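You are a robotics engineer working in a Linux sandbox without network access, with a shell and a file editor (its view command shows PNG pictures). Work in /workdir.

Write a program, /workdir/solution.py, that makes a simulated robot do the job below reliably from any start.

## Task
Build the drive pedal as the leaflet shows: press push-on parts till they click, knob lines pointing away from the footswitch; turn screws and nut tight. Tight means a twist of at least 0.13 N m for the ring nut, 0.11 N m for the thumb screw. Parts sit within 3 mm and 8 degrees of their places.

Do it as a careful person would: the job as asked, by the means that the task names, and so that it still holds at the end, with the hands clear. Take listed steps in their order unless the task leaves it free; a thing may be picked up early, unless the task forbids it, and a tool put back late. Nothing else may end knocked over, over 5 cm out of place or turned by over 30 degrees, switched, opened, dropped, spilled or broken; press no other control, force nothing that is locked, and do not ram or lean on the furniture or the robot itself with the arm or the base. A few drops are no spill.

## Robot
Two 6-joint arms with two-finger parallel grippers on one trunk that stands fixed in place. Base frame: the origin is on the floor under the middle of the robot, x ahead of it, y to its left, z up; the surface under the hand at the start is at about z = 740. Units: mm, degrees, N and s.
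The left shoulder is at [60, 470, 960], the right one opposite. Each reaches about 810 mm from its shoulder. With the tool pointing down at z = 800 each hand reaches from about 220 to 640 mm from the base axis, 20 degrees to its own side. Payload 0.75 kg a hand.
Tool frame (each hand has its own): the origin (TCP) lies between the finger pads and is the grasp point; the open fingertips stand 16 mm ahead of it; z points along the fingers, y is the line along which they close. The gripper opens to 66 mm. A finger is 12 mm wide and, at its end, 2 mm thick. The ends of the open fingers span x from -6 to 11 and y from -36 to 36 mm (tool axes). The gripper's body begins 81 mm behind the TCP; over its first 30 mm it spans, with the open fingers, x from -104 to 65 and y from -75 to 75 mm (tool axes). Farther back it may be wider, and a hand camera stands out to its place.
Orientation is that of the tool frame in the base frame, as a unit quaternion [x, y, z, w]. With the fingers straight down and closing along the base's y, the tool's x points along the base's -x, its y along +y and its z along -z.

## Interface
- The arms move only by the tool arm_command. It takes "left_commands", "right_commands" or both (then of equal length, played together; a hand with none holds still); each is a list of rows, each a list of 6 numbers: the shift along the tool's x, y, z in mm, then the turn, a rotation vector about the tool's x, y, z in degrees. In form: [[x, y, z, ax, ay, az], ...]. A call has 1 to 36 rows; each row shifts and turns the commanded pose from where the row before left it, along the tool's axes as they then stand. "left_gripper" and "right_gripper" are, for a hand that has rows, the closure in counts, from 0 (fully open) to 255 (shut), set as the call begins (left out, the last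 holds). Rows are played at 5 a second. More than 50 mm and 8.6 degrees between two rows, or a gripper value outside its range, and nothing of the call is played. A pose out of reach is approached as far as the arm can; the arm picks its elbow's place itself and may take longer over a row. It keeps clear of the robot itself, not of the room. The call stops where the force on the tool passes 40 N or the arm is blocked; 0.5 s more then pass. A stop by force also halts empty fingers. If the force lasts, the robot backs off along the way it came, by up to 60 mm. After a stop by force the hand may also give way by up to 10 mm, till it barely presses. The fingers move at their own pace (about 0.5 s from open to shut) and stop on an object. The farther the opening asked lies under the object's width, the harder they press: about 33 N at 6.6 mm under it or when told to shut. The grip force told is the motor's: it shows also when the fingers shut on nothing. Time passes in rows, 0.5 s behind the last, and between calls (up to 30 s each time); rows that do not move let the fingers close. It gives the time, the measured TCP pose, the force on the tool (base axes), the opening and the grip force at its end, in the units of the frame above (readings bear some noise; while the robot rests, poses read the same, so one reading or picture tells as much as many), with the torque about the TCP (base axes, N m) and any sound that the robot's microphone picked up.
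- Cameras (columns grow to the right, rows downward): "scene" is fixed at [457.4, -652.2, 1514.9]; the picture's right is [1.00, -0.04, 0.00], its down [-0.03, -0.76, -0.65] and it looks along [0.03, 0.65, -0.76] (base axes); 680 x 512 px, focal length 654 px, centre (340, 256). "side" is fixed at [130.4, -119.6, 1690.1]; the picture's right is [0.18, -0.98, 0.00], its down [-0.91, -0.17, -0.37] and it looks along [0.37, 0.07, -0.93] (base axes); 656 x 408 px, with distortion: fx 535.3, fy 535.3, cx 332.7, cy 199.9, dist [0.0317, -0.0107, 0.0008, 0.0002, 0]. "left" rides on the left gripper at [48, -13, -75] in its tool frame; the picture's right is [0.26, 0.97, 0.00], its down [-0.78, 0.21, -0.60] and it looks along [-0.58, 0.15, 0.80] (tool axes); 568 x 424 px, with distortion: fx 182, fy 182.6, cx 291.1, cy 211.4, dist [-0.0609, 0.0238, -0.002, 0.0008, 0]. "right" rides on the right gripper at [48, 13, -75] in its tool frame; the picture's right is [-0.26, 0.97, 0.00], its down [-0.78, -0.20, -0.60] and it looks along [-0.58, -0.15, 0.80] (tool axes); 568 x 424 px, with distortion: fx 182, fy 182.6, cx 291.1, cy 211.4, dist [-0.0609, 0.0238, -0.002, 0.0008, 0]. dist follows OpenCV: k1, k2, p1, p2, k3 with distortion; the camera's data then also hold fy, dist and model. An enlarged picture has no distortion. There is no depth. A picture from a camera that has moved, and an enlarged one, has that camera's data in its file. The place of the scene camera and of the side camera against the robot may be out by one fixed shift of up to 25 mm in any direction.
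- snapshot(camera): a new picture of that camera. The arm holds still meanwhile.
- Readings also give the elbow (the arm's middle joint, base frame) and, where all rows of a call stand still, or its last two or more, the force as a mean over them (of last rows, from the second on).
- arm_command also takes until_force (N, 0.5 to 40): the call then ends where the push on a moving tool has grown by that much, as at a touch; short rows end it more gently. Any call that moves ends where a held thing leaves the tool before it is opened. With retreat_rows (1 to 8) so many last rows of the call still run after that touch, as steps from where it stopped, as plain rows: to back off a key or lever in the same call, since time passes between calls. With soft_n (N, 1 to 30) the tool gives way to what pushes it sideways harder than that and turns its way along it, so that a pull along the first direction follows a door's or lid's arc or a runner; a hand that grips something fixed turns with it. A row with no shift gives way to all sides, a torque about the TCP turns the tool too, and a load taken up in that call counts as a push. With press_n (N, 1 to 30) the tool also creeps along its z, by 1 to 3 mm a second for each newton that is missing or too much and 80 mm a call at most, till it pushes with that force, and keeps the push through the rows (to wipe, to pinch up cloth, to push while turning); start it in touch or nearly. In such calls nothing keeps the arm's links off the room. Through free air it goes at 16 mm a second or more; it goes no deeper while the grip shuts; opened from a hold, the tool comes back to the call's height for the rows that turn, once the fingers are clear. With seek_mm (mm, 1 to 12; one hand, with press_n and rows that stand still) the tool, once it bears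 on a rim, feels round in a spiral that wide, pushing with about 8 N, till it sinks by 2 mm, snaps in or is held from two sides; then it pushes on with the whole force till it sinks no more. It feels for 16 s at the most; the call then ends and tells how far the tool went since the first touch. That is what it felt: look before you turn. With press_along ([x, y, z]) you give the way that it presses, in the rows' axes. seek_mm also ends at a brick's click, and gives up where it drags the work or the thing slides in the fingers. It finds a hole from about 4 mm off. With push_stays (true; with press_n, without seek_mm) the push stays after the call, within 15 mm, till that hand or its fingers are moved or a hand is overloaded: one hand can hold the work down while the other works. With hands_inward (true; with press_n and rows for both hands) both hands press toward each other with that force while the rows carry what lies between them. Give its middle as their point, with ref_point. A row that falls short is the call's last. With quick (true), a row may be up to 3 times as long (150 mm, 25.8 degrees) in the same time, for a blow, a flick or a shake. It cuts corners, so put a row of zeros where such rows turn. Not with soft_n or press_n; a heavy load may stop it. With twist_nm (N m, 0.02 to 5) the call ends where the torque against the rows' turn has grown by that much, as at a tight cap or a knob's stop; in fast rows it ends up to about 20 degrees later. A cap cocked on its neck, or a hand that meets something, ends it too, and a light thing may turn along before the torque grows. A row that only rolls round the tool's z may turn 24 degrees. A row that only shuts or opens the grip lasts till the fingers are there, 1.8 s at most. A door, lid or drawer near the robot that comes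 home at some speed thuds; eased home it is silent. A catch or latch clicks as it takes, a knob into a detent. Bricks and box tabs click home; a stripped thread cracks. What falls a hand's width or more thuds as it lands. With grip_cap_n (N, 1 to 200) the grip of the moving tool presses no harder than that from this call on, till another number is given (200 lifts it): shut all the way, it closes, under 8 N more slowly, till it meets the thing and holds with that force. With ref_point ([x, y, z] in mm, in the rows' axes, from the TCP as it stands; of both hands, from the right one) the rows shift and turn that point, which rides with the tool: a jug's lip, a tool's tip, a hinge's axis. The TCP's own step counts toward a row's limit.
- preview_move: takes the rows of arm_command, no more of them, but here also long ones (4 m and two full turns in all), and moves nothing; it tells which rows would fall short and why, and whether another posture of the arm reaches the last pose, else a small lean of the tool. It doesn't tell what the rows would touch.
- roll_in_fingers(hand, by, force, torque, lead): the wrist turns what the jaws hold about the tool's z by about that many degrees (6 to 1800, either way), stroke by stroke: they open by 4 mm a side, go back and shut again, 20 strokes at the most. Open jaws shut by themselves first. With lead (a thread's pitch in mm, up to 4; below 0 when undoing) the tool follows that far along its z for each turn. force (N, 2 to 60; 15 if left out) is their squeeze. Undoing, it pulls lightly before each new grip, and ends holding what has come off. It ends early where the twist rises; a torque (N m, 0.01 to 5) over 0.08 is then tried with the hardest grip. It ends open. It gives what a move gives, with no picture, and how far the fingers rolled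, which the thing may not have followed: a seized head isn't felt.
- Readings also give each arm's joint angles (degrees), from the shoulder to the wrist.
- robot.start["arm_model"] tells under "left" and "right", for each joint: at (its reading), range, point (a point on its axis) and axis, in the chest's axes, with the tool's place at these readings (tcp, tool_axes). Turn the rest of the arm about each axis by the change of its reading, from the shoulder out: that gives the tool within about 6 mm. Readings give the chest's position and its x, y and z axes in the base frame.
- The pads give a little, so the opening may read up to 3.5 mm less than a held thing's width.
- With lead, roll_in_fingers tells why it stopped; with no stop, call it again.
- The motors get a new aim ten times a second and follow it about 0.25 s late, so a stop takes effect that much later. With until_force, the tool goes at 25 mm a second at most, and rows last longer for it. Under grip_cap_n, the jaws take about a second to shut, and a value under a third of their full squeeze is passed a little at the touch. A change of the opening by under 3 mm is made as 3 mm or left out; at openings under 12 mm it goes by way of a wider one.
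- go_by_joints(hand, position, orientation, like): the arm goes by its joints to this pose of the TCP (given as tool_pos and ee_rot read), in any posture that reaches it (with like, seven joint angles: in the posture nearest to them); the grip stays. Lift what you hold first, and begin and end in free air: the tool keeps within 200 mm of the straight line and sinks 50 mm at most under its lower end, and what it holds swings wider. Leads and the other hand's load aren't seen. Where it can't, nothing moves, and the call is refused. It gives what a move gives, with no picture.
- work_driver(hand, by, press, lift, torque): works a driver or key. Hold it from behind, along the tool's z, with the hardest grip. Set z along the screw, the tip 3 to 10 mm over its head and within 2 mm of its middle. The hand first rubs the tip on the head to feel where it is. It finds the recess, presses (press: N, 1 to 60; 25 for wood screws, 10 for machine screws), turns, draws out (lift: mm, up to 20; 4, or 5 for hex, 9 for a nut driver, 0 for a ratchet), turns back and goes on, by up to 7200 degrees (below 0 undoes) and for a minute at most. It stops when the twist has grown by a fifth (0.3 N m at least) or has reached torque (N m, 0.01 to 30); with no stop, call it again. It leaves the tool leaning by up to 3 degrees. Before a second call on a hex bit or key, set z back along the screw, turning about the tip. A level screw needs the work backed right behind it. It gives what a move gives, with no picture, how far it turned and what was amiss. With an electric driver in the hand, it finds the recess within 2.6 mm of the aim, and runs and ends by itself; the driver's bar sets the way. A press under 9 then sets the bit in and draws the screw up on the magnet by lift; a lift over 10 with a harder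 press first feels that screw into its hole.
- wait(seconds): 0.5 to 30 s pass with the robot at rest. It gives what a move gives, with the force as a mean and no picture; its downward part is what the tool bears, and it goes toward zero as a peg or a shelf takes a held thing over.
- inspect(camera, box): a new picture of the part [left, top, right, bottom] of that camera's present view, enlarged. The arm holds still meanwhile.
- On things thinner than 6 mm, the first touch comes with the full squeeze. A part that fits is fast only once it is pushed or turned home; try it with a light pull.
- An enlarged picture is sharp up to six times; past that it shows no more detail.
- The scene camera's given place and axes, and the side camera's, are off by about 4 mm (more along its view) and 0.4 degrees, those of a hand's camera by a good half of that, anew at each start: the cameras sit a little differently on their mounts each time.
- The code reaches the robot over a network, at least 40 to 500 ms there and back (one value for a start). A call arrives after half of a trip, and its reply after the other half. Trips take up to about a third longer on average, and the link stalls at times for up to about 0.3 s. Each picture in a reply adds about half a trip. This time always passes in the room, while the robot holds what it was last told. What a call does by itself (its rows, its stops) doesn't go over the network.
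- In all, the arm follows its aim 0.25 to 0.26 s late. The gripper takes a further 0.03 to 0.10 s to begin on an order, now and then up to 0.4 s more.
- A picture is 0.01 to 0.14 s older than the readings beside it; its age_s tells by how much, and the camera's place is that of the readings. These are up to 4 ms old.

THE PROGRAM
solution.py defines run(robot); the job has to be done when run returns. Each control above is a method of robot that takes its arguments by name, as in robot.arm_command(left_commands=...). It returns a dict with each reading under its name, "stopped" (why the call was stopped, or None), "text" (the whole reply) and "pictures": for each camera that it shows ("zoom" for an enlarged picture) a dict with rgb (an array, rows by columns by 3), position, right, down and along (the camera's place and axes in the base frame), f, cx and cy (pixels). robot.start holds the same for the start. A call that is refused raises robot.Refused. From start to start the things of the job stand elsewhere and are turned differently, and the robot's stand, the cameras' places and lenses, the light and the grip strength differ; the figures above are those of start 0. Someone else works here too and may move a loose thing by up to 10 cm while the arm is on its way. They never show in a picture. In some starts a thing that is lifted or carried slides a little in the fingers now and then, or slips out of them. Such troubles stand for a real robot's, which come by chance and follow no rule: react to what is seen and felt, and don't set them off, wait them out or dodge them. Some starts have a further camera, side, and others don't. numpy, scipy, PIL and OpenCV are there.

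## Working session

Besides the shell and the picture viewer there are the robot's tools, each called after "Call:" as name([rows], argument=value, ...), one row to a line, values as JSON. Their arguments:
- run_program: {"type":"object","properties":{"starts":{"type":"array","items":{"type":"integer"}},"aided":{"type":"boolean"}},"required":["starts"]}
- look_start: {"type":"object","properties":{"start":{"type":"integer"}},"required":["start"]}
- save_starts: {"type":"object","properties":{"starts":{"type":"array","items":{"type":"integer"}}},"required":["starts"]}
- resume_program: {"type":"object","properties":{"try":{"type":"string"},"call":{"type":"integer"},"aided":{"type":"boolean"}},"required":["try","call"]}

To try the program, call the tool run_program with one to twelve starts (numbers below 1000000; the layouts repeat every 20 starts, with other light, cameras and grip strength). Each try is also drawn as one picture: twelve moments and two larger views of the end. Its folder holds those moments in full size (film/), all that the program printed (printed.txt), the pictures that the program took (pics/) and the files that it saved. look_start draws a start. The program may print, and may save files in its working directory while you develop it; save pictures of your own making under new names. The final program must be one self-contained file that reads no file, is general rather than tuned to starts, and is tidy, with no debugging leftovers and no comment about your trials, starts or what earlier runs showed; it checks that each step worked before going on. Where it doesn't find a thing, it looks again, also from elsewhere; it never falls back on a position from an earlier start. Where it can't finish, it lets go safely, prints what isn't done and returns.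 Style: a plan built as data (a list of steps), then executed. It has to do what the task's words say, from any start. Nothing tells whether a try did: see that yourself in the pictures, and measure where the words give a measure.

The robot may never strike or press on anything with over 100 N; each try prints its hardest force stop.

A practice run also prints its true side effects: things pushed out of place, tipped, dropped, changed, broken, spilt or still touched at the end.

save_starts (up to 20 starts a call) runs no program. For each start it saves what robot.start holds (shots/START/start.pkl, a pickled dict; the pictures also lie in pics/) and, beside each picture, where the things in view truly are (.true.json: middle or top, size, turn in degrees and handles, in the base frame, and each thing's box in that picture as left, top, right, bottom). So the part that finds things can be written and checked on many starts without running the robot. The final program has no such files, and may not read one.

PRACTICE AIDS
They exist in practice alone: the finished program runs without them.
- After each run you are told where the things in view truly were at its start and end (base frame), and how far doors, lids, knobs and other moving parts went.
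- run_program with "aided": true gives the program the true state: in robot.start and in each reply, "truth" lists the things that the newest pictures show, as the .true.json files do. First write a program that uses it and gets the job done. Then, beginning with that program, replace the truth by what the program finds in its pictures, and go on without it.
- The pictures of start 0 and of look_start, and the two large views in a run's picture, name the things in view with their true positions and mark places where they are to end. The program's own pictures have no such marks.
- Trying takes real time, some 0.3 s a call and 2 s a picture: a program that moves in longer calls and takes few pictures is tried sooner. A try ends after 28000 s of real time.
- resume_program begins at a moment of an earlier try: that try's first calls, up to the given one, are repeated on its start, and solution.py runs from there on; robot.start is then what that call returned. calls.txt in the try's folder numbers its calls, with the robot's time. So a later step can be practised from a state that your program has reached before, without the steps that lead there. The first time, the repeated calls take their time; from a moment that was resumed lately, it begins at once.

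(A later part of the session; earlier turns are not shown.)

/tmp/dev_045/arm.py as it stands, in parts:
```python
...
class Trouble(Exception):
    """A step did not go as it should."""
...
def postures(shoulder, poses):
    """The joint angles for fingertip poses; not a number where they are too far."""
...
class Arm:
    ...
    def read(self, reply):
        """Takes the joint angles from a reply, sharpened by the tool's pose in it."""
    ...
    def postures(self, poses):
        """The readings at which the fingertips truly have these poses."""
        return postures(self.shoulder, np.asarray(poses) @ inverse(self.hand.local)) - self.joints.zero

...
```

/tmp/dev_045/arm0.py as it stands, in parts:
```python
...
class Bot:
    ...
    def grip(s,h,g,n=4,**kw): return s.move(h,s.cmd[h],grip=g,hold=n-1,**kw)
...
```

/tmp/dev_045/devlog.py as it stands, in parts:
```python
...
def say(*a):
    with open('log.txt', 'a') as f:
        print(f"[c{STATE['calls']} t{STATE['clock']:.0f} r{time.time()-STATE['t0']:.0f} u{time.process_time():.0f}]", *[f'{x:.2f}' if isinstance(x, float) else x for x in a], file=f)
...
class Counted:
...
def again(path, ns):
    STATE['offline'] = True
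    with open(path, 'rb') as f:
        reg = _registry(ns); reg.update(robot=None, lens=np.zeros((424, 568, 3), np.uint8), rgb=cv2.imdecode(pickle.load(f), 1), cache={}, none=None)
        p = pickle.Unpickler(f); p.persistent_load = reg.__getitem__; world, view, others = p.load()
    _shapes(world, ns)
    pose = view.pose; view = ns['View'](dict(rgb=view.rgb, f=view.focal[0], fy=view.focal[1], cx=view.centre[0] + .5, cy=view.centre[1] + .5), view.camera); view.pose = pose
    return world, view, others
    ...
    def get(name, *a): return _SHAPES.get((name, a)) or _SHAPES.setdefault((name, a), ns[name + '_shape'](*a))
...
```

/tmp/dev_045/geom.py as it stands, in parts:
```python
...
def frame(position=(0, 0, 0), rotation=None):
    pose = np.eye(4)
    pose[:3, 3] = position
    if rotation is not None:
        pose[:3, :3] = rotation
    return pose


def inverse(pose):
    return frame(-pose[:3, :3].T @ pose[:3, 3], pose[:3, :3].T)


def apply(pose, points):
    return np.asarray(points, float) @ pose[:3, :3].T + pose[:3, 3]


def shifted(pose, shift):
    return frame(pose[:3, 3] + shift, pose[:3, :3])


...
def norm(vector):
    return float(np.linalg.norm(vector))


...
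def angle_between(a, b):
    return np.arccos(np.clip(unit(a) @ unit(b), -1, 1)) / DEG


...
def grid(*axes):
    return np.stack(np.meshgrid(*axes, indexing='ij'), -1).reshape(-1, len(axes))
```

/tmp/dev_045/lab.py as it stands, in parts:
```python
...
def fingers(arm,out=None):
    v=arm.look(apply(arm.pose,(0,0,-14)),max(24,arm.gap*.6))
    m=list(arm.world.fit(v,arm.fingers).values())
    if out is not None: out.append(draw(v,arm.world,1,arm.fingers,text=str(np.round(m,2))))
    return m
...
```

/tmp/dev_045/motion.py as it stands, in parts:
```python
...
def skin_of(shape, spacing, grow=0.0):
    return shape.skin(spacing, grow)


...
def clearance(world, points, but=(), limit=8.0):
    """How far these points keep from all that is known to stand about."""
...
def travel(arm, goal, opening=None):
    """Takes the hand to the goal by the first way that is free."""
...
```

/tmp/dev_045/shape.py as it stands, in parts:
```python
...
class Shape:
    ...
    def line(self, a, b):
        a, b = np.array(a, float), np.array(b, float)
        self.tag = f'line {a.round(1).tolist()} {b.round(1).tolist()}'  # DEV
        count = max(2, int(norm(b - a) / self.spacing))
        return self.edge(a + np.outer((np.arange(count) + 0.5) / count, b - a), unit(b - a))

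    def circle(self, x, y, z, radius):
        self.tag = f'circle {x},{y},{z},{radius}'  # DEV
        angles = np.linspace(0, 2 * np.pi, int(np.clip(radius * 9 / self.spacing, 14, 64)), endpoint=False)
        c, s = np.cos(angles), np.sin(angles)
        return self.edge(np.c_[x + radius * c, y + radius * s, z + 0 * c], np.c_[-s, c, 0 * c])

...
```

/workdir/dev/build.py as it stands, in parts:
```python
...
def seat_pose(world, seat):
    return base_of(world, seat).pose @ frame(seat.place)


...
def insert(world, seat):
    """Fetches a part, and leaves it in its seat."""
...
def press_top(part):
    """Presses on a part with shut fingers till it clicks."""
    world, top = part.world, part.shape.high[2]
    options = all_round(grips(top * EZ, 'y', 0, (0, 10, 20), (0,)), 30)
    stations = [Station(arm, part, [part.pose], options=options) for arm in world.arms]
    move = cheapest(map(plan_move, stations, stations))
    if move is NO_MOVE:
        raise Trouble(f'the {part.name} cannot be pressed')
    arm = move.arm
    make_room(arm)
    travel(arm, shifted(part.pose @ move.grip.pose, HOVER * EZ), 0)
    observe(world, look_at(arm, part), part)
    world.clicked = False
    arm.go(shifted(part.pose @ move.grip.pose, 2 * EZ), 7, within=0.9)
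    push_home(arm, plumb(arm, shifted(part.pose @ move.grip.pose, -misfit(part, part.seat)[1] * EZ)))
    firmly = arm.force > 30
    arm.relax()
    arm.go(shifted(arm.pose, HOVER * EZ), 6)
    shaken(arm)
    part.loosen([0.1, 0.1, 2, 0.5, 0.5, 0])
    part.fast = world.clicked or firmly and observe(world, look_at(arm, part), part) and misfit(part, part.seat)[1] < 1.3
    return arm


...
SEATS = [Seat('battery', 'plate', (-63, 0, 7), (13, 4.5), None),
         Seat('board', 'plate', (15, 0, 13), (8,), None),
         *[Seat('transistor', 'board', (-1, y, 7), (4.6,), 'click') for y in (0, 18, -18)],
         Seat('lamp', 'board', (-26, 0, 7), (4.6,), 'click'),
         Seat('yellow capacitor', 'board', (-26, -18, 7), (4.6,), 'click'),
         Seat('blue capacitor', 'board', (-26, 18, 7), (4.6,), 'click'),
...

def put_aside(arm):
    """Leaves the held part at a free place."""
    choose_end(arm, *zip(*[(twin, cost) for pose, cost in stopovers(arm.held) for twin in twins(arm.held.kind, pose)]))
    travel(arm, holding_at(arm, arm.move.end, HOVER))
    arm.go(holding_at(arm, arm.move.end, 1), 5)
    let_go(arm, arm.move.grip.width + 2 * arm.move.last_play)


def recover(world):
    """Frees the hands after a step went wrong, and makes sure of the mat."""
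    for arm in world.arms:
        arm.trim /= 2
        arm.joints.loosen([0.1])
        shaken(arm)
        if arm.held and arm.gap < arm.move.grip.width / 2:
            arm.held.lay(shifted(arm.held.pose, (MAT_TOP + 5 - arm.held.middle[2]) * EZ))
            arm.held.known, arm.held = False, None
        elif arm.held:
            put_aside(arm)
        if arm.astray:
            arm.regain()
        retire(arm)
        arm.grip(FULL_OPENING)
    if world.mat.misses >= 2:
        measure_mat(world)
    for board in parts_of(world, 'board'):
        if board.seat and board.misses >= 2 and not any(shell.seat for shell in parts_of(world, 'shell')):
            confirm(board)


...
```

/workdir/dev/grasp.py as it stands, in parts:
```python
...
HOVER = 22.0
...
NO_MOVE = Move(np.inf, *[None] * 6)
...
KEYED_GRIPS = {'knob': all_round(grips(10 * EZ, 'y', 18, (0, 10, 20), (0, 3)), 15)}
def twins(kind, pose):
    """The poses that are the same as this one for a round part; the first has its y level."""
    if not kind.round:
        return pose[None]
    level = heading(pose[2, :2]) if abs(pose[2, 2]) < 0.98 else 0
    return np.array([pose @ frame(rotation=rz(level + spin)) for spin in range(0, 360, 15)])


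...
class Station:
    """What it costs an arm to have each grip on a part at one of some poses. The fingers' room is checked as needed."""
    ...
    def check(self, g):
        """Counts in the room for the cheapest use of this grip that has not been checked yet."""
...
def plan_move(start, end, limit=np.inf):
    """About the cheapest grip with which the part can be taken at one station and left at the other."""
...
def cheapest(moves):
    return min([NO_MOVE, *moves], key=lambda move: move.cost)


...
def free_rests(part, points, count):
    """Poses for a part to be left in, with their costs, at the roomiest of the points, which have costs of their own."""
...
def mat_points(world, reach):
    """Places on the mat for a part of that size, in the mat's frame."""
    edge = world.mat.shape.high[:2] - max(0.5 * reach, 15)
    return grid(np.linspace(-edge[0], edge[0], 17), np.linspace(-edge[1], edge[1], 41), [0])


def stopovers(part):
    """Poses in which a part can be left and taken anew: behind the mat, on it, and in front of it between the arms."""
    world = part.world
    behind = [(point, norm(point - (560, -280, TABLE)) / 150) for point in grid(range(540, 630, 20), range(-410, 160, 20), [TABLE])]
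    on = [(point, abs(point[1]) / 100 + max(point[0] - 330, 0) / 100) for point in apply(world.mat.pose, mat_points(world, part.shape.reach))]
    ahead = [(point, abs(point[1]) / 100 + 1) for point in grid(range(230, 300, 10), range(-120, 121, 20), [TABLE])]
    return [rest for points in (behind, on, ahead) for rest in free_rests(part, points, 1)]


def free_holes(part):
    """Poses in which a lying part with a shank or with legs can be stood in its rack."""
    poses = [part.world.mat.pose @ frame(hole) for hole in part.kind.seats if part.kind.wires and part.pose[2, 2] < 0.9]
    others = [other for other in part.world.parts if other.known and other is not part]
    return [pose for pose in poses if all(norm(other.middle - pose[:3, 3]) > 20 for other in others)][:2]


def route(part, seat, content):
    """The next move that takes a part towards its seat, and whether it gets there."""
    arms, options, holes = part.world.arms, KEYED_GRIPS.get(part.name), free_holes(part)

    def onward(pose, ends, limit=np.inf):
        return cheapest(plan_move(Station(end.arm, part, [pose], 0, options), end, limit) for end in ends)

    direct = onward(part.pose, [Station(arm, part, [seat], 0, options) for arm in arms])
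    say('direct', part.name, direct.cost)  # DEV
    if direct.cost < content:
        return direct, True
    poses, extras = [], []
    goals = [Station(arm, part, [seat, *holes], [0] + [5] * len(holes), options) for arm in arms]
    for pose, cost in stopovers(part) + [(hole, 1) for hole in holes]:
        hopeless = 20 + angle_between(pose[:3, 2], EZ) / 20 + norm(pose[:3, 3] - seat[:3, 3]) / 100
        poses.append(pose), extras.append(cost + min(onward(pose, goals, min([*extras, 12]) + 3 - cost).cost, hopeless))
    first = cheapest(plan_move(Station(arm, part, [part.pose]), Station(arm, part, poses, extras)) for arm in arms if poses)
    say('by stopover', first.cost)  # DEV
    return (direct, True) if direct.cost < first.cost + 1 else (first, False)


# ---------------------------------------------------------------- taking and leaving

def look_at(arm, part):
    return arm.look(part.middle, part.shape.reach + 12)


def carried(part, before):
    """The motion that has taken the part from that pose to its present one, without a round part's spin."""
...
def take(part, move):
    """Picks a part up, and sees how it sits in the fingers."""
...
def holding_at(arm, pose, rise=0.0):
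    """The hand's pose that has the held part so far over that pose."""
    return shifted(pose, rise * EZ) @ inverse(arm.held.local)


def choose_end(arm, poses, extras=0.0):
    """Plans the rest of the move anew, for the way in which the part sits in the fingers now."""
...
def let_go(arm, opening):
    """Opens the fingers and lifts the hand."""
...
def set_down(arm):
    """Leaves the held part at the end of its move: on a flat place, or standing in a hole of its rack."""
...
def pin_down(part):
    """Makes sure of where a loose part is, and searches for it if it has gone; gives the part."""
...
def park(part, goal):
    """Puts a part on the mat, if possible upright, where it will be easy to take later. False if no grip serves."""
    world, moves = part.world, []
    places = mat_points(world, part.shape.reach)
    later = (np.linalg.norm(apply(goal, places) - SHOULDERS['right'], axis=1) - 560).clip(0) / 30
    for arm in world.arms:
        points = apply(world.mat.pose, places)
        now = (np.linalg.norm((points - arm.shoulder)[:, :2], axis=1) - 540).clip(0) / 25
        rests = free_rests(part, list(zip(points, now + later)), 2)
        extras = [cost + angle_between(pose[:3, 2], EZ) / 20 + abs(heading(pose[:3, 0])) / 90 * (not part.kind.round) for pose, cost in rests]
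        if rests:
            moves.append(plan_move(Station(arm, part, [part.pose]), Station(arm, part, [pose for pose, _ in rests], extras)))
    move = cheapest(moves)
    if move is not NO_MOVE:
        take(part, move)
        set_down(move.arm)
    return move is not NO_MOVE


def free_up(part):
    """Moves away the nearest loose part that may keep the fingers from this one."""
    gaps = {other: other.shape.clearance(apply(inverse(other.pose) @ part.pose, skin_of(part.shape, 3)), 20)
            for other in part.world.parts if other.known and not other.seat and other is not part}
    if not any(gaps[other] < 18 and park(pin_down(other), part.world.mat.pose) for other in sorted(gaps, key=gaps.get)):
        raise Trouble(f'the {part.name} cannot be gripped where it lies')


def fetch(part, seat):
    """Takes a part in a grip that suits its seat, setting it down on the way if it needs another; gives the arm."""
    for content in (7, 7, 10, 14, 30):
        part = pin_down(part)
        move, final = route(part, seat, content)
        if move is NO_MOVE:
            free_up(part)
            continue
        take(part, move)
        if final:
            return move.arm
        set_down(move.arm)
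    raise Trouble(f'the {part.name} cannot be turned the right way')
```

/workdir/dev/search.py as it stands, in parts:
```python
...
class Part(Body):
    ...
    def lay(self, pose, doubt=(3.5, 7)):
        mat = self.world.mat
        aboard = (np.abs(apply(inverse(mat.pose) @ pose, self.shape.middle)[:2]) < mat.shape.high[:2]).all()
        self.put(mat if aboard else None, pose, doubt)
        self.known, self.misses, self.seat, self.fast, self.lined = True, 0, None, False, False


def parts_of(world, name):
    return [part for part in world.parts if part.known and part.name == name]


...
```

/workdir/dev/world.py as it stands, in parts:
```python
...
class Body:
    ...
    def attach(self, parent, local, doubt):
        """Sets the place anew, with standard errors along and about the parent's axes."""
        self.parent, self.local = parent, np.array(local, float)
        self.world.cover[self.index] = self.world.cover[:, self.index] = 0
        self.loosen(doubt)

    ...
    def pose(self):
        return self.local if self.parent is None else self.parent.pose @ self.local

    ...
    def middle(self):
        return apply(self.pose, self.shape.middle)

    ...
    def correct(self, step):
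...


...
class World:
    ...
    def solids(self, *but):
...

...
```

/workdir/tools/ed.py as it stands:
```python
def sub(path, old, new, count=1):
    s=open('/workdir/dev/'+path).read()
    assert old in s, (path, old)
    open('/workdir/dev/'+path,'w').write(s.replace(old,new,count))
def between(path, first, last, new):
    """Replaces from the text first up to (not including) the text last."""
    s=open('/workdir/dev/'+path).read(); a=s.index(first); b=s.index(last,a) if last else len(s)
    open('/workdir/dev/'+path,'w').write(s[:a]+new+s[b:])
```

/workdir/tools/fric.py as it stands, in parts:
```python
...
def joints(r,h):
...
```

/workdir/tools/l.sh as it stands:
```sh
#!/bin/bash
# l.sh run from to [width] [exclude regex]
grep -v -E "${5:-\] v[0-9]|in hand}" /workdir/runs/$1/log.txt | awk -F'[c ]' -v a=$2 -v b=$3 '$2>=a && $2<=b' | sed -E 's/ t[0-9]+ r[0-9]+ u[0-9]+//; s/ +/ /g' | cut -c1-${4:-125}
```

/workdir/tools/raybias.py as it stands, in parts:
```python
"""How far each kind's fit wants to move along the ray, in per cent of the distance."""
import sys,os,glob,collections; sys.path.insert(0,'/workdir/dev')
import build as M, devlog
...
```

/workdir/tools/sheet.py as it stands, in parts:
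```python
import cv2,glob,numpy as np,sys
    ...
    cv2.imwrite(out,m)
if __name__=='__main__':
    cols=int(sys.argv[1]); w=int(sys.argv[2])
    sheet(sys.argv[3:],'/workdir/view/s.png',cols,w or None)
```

```bash
cd /workdir && cat > /tmp/map.py <<'E'
import sys,os,time; sys.path.insert(0,'/workdir/dev'); os.chdir('/tmp')
import build as M, devlog
from build import *
def top(w,marks=(),S=0.8):
    im=np.full((int(600*S),int(900*S),3),255,np.uint8)
    def px(p): return (int((400-p[1])*S),int((750-p[0])*S))
    cv2.line(im,px((197,400)),px((197,-500)),(0,0,0),2)
    for b in w.solids(w.room):
        if 'hand' in b.name or 'finger' in b.name: continue
        col=(160,160,160) if b.name in('mat','leaflet') else (0,0,200) if b.name in('shell','lamp') else (0,130,0) if b.name=='board' else (150,50,0)
        for p in apply(b.pose,b.shape.points if b.shape.reach>25 else skin_of(b.shape,2)): cv2.circle(im,px(p),0,col,-1)
        if b.shape.reach<30 and not getattr(b,'seat',None): cv2.putText(im,b.name[:2],px(b.middle+(0,-10,0)),0,.35,(0,0,0),1)
    for m in marks: cv2.circle(im,px(m),3,(0,0,255),1)
    return im
def last(run):
    import glob
    return devlog.again(sorted(glob.glob(f'/workdir/runs/{run}/k*.pkl'))[-1],vars(M))
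if __name__=='__main__':
    ims=[top(last(r)[0]) for r in sys.argv[1:]]
    cv2.imwrite('/workdir/view/s.png',np.hstack(ims))
E
python3 /tmp/map.py 047_start86 047_start94; cp view/s.png view/s1.png; ls runs/047_start92/v*.jpg | tail -4 | xargs python3 tools/sheet.py 4 380; tools/l.sh 047_start94 355 372 150
```

```text
[c355] enter 4.60 4.10 [ 1.33 0.78 4.1 0.21 -0.02 -0.2 ] F [-6 -3 4] model [-12 -4 14]
[c356] enter 4.60 1.65 [ 1.37 0.66 1.65 0.14 -0.08 -0.16] F [-5 0 4] model [-9 -3 11]
[c357] sink 3 1.28 [ 0.77 0.15 1.28 0.14 -0.25 0.01] F [-4 -5 11] model [-15 -6 18]
[c358] push 4 [ 0.74 0.18 1.18 0.17 -0.39 0.05] F [-6 -5 12] model [-17 -6 20]
[c359] ! arm_command None snap
[c359] new keys {'heard': 'snap'}
[c359] push 7 [ 0.41 0.17 0.26 -0.15 -0.34 0.08] F [-10 -5 15] model [-14 -6 21]
[c360] down (6.355287432313019e-14, 1.1368683772161603e-13, 0.00011459665254114654)
[c363] sits transistor 0.05 0.50 0.62 True
[c363] SAVED p4 call 363
[c363] STEP 5 fit the transistor at (-1, 18) on the board
[c369] direct transistor inf
[c369] by stopover inf
[c369] TROUBLE the transistor cannot be gripped where it lies
```

View /workdir/view/s1.png

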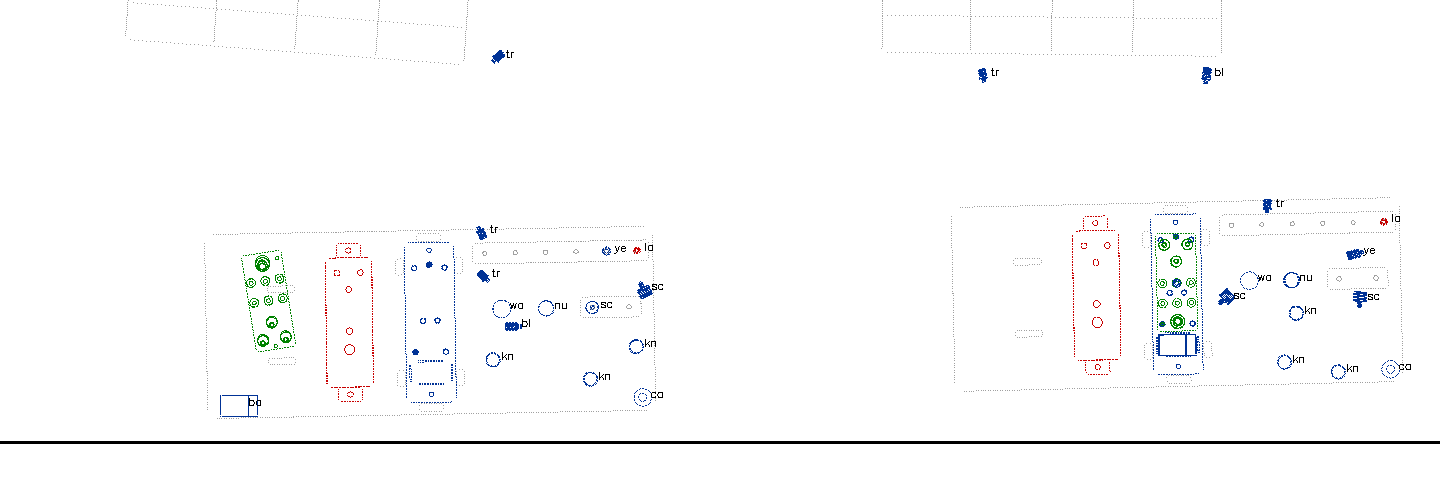

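View /workdir/view/s.png

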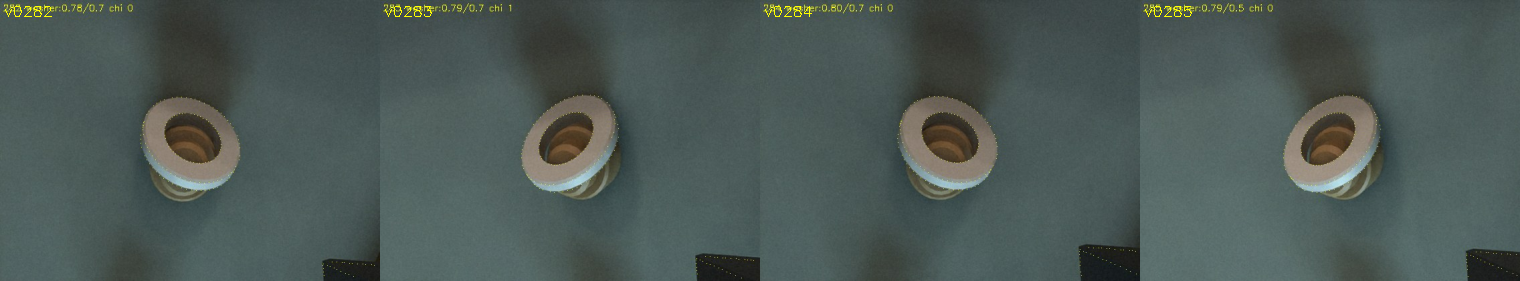

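```bash
cd /workdir && cat > /tmp/t10.py <<'E'
exec(open('/tmp/map.py').read().split("if __name__")[0])
import grasp
def feasible(part):
    for arm in part.world.arms:
        st=Station(arm,part,[part.pose]); n=np.isfinite(st.costs).sum(); t=time.time()
        for g in range(len(st.options)):
            while np.isfinite(st.costs[g]).any() and st.costs[g].min()<st.sure[g]: st.check(g)
        ok=np.isfinite(st.sure); print('  ',arm.side,'reachable',n,'with room',ok.sum(),np.sort(st.sure)[:4].round(1),f'{time.time()-t:.1f}s')
if __name__=='__main__':
  for run,name in (('047_start94','transistor'),('047_start92','washer'),('047_start86','battery')):
    w,view,others=last(run)
    for p in parts_of(w,name):
        if not p.seat:
            print(run,p.name,p.middle.round(),p.pose[:3,2].round(2),'target' if p in others else ''); feasible(p)
            print('   stopovers',np.unique([apply(q,p.shape.middle)[:2].round() for q,c in stopovers(p)],axis=0).tolist())
E
python3 /tmp/t10.py; tools/l.sh 047_start92 895 935 120 'in hand' | head -20; grep -E "washer" runs/047_start92/log.txt | head -5 | cut -c1-120
```

```text
047_start94 transistor [ 492. -284.  754.] [ 1.   -0.03 -0.04] 
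   left reachable 0 with room 0 [inf inf inf inf] 0.0s
   right reachable 722 with room 146 [0. 0. 0. 0.] 4.5s
   stopovers [[230.0, 0.0], [278.0, -1.0], [560.0, -270.0]]
047_start94 transistor [656.  71. 745.] [0.99 0.16 0.  ] target
   left reachable 0 with room 0 [inf inf inf inf] 0.0s
   right reachable 0 with room 0 [inf inf inf inf] 0.0s
   stopovers [[230.0, 0.0], [278.0, -1.0], [560.0, -270.0]]
047_start92 washer [ 463. -257.  759.] [0.04 0.8  0.59] target
   left reachable 0 with room 0 [inf inf inf inf] 0.0s
   right reachable 179 with room 24 [0. 0. 0. 0.] 0.7s
   stopovers [[230.0, 0.0], [349.0, 1.0], [620.0, -270.0]]
047_start86 battery [243. 100. 779.] [0. 0. 1.] target
   left reachable 140 with room 31 [0. 0. 0. 0.] 1.0s
   right reachable 56 with room 3 [3.5 3.8 3.8 inf] 0.3s
   stopovers [[243.0, 99.0], [560.0, -270.0]]
[c897] ! arm_command stopped in row 8 (right hand): the held thing left the tool; the commanded pose is now the measured
[c897] new keys {'stopped in row 8 (right hand)': 'the held thing left the tool; the commanded pose is now the measured 
[c900] TROUBLE the arm was stopped (stopped in row 8 (right hand): the held thing left the tool; the commanded pose is n
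[c907] v215 r mat:0.61/1.5 plate:0.80/2.7 shell:0.85/2.9 screw:0.65/4.2 chi 17
[c909] v216 r mat:0.50/0.5 plate:0.93/1.1 shell:0.71/2.3 screw:0.73/1.4 chi 18
[c909] sits screw 0.59 1.53 0.21 False
[c909] strokes right [ 0.34 0.01 -0.94] -156.00 -204.00
[c911] v217 r mat:0.47/0.3 plate:0.87/0.5 shell:0.81/0.7 screw:0.57/3.2 chi 15
[c916] at grip [-0.56 -0.43 -0.2 -0.06 0.06 0.12] [ 2.26 1.07 -0. ]
[c917] stroke 0 twist 0.16 gap 14.30 [-0.82 0.14 -0.27 0.02 0.2 0.89] F [14 9 -1] model [40 23 -8]
[c919] v218 r shell:0.93/0.2 screw:0.77/0.5 chi 2
[c919] seen [0.52 1.36 0.46] 
[c919] back [ 0.15 0.48 1.06 0.03 0.09 -0.1 ]
[c921] stroke 1 twist 0.09 gap 14.30 [-0.75 0.33 0.69 0.13 0.19 0.83] F [14 8 -1] model [35 20 -7]
[c922] back [ 1.65 -0.42 1.99 0.09 -0.07 -0.12]
[c924] stroke 2 twist 0.03 gap 14.30 [-0.02 -0.08 0.5 -0.02 -0.16 0.78] F [14 7 0] model [27 15 -7]
[c925] back [-0.02 -0.09 1.57 0.13 0. 0.04]
[c927] stroke 3 twist 0.12 gap 14.30 [-0.14 0.07 1. -0.19 -0.03 0.73] F [13 7 -1] model [39 22 -7]
[c928] back [-0.29 0.97 -0.21 -0.01 -0.05 0.03]
[c931] stroke 4 twist 0.13 gap 14.60 [-0.19 0.17 -0.19 0.04 -0.09 0.81] F [14 7 0] model [30 17 -8]
[c66 t142 r194 u32] v34 r new washer 0.90 [ 546. -153.  758.]
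[c1392 t2958 r4929 u310] STEP 16 fit the washer at (-49, 0) on the board
[c1394 t2964 r4934 u310] v273 r washer:0.00/14.2 chi 16
[c1394 t2964 r4934 u311] v274 r washer:0.76/0.9 chi 0
[c1396 t2968 r4938 u311] v275 r plate:0.96/0.5 shell:0.59/0.6 washer:0.58/0.7 chi 4
```

```bash
cd /workdir && PYTHONPATH=tools python3 - <<'E'
from ed import *
between('grasp.py','def stopovers(','def free_holes(','''def stopovers(part, count):
    """Poses in which a part can be left and taken anew: so many places each behind the mat, on it, and between the arms."""
    world = part.world
    behind = [(point, norm(point - (560, -280, TABLE)) / 150) for point in grid(range(540, 630, 20), range(-410, 160, 20), [TABLE])]
    on = [(point, abs(point[1]) / 100 + max(point[0] - 330, 0) / 100) for point in apply(world.mat.pose, mat_points(world, part.shape.reach))]
    middle = [(point, abs(point[1]) / 100 + point[0] / 230) for point in grid(range(230, 600, 15), range(-120, 121, 20), [TABLE])]
    return [rest for points in (behind, on, middle) for rest in free_rests(part, points, count)]


''')
between('grasp.py','def route(','\n# ---------------------------------------------------------------- taking','''def route(part, seat, content):
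    """The next move that takes a part towards its seat, and whether it gets there."""
    arms, options, holes = part.world.arms, KEYED_GRIPS.get(part.name), free_holes(part)

    def onward(pose, ends, limit=np.inf):
        return cheapest(plan_move(Station(end.arm, part, [pose], 0, options), end, limit) for end in ends)

    direct = onward(part.pose, [Station(arm, part, [seat], 0, options) for arm in arms])
    say('direct', part.name, direct.cost)  # DEV
    if direct.cost < content:
        return direct, True
    starts = [Station(arm, part, [part.pose]) for arm in arms]
    goals = [Station(arm, part, [seat, *holes], [0] + [5] * len(holes), options) for arm in arms]
    starts, first = [start for start in starts if plan_move(start, start) is not NO_MOVE], NO_MOVE
    for count in (1, 4) if starts else ():
        poses, extras = [], []
        for pose, cost in stopovers(part, count) + [(hole, 1) for hole in holes]:
            hopeless = 20 + angle_between(pose[:3, 2], EZ) / 20 + norm(pose[:3, 3] - seat[:3, 3]) / 100
            hopeless += 20 * (np.abs(apply(pose, part.kind.ends) - apply(part.pose, part.kind.ends)).max() < 20)
            limit = min([*extras, 12]) + 3 * count - cost
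            poses.append(pose), extras.append(cost + min(onward(pose, goals, limit).cost, hopeless))
        first = cheapest([first, *[plan_move(start, Station(start.arm, part, poses, extras)) for start in starts if poses]])
        say('by stopover', count, first.cost)  # DEV
        if min(first.cost, direct.cost) < 20:
            break
    return (direct, True) if direct.cost < first.cost + 1 else (first, False)

''')
between('grasp.py','def free_up(','def fetch(','''def put_aside(arm):
    """Leaves the held part at a free place, in whatever way it sits in the fingers."""
    choose_end(arm, *zip(*[(twin, cost) for pose, cost in stopovers(arm.held, 3) for twin in twins(arm.held.kind, pose)]))
    travel(arm, holding_at(arm, arm.move.end, HOVER))
    arm.go(holding_at(arm, arm.move.end, 1), 5)
    let_go(arm, arm.move.grip.width + 2 * arm.move.last_play)


def dislodge(part):
    """Puts a part aside by any grip, even one so askew that the fingers turn it as they shut. False if there is none."""
    skews = np.array([0, 15, -15, 30, -30] if part.kind.round and abs(part.pose[2, 2]) < 0.5 else [0])
    poses = [frame(part.middle - rz(skew) @ part.middle, rz(skew)) @ part.pose for skew in skews]
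    stations = [Station(arm, part, poses, np.abs(skews) / 10) for arm in part.world.arms]
    move = cheapest(map(plan_move, stations, stations))
    if move is not NO_MOVE:
        take(part, move._replace(first_play=move.first_play + angle_between(move.start[:3, 2], part.pose[:3, 2]) / 12))
        put_aside(move.arm)
    return move is not NO_MOVE


def free_up(part):
    """Moves away the nearest loose part that may keep the fingers from this one. False if there is none."""
    gaps = {other: other.shape.clearance(apply(inverse(other.pose) @ part.pose, skin_of(part.shape, 3)), 20)
            for other in part.world.parts if other.known and not other.seat and other is not part}
    return any(gaps[other] < 18 and park(pin_down(other), part.world.mat.pose) for other in sorted(gaps, key=gaps.get))


''')
sub('grasp.py',"""        if move is NO_MOVE:
            free_up(part)
            continue
        take(part, move)
        if final:
            return move.arm
        set_down(move.arm)
""","""        if move is not NO_MOVE:
            take(part, move)
            if final:
                return move.arm
            set_down(move.arm)
        elif not (dislodge(part) or free_up(part)):
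            raise Trouble(f'the {part.name} cannot be gripped where it lies')
""")
between('build.py','def put_aside(','def recover(','')
E
cat > /tmp/t11.py <<'E'
exec(open('/tmp/map.py').read().split("if __name__")[0])
import grasp
grasp.say=lambda *a: print('    ',*a)
def fake_take(part,move):
    print('    take',move.arm.side,move.cost,(move.start@move.grip.pose)[:3,2],move.first_play,angle_between(move.start[:3,2],part.pose[:3,2])); arm=move.arm
    arm.joints.reading=arm.postures(shifted(move.start@move.grip.pose,HOVER*EZ)); arm.joints.correct(np.zeros(6)); arm.gap=move.grip.width
    part.attach(arm.hand,inverse(move.grip.pose),[0]); arm.held,arm.move=part,move
def fake_aside(arm):
    choose_end(arm, *zip(*[(twin, cost) for pose, cost in stopovers(arm.held,3) for twin in twins(arm.held.kind, pose)]))
    print('    aside',arm.move.end[:3,3],arm.move.end[:3,2]); p=arm.held; arm.held=None; p.lay(arm.move.end)
grasp.take=fake_take; grasp.put_aside=fake_aside
for run,name,k in (('047_start94','transistor',3),('047_start92','washer',11),('047_start86','battery',0)):
    w,view,others=last(run); p=others[0]; print(run)
    for i in range(3):
        t=time.time(); m,final=route(p,seat_pose(w,SEATS[k]),7)
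        if m is NO_MOVE: print('  dislodge',dislodge(p),time.time()-t)
        else:
            print('  move',m.arm.side,m.cost,final,m.end[:3,3],m.end[:3,0],time.time()-t); p.lay(m.end)
            if final: break
E
python3 /tmp/t11.py
```

```text
047_start94
     direct transistor inf
  dislodge False 0.14162826538085938
     direct transistor inf
  dislodge False 0.12265610694885254
     direct transistor inf
  dislodge False 0.1273815631866455
047_start92
     direct washer inf
     by stopover 1 inf
     by stopover 4 inf
    take right 0.020931492648569076 [-0.   -0.06 -1.  ] 3.500009549456007 0.00011459347208369784
     new end 12.781578488580566
    aside [348.79   1.87 757.34] [-0.04 -0.76  0.64]
  dislodge True 7.687365770339966
     direct washer 6.0972692901863415
  move right 6.0972692901863415 True [ 414.42 -172.12  790.41] [ 0.25 -0.97 -0.  ] 3.7558388710021973
047_start86
     direct battery inf
     by stopover 1 5.980403680284839
  move right 5.980403680284839 False [ 560. -270.  740.] [1. 0. 0.] 2.48504376411438
     direct battery 7.395561706423331e-06
  move right 7.395561706423331e-06 True [ 284.09 -138.89  755.91] [1.   0.02 0.  ] 0.018359661102294922
```

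```bash
cd /workdir; ls; wc -l dev/*.py; cat solution.py | head -50
```

```text
dev
pics
runs
shots
solution.py
start0
tools
view
   287 dev/arm.py
    36 dev/arm0.py
   285 dev/build.py
    94 dev/devlog.py
    18 dev/dv.py
   248 dev/find.py
   111 dev/geom.py
   494 dev/grasp.py
    49 dev/kin.py
    21 dev/lab.py
   120 dev/mat.py
   144 dev/models.py
   159 dev/motion.py
    23 dev/off.py
   303 dev/search.py
   164 dev/shape.py
   203 dev/vis.py
   145 dev/world.py
  2904 total
import sys, os; sys.path.insert(0,'/workdir/dev')
import build as M, devlog
from build import *
def run(robot):
    devlog.STATE.update(limit=9000, patience=25)
    EXP.update(truth=lambda part: '')
    w=make_world(devlog.Counted(robot))
    for n,step in enumerate(PLAN):
        say('STEP',n,step.title)
        t=carry_out(w,step)
        if t:
            say('GAVE UP',n,t); print('GAVE UP',n,t); break
        devlog.save(w,f'p{n}',vars(M))
    else: print('built; troubles', devlog.STATE.get('troubles',0))
    carry_out(w,CLEAR_HANDS)
```

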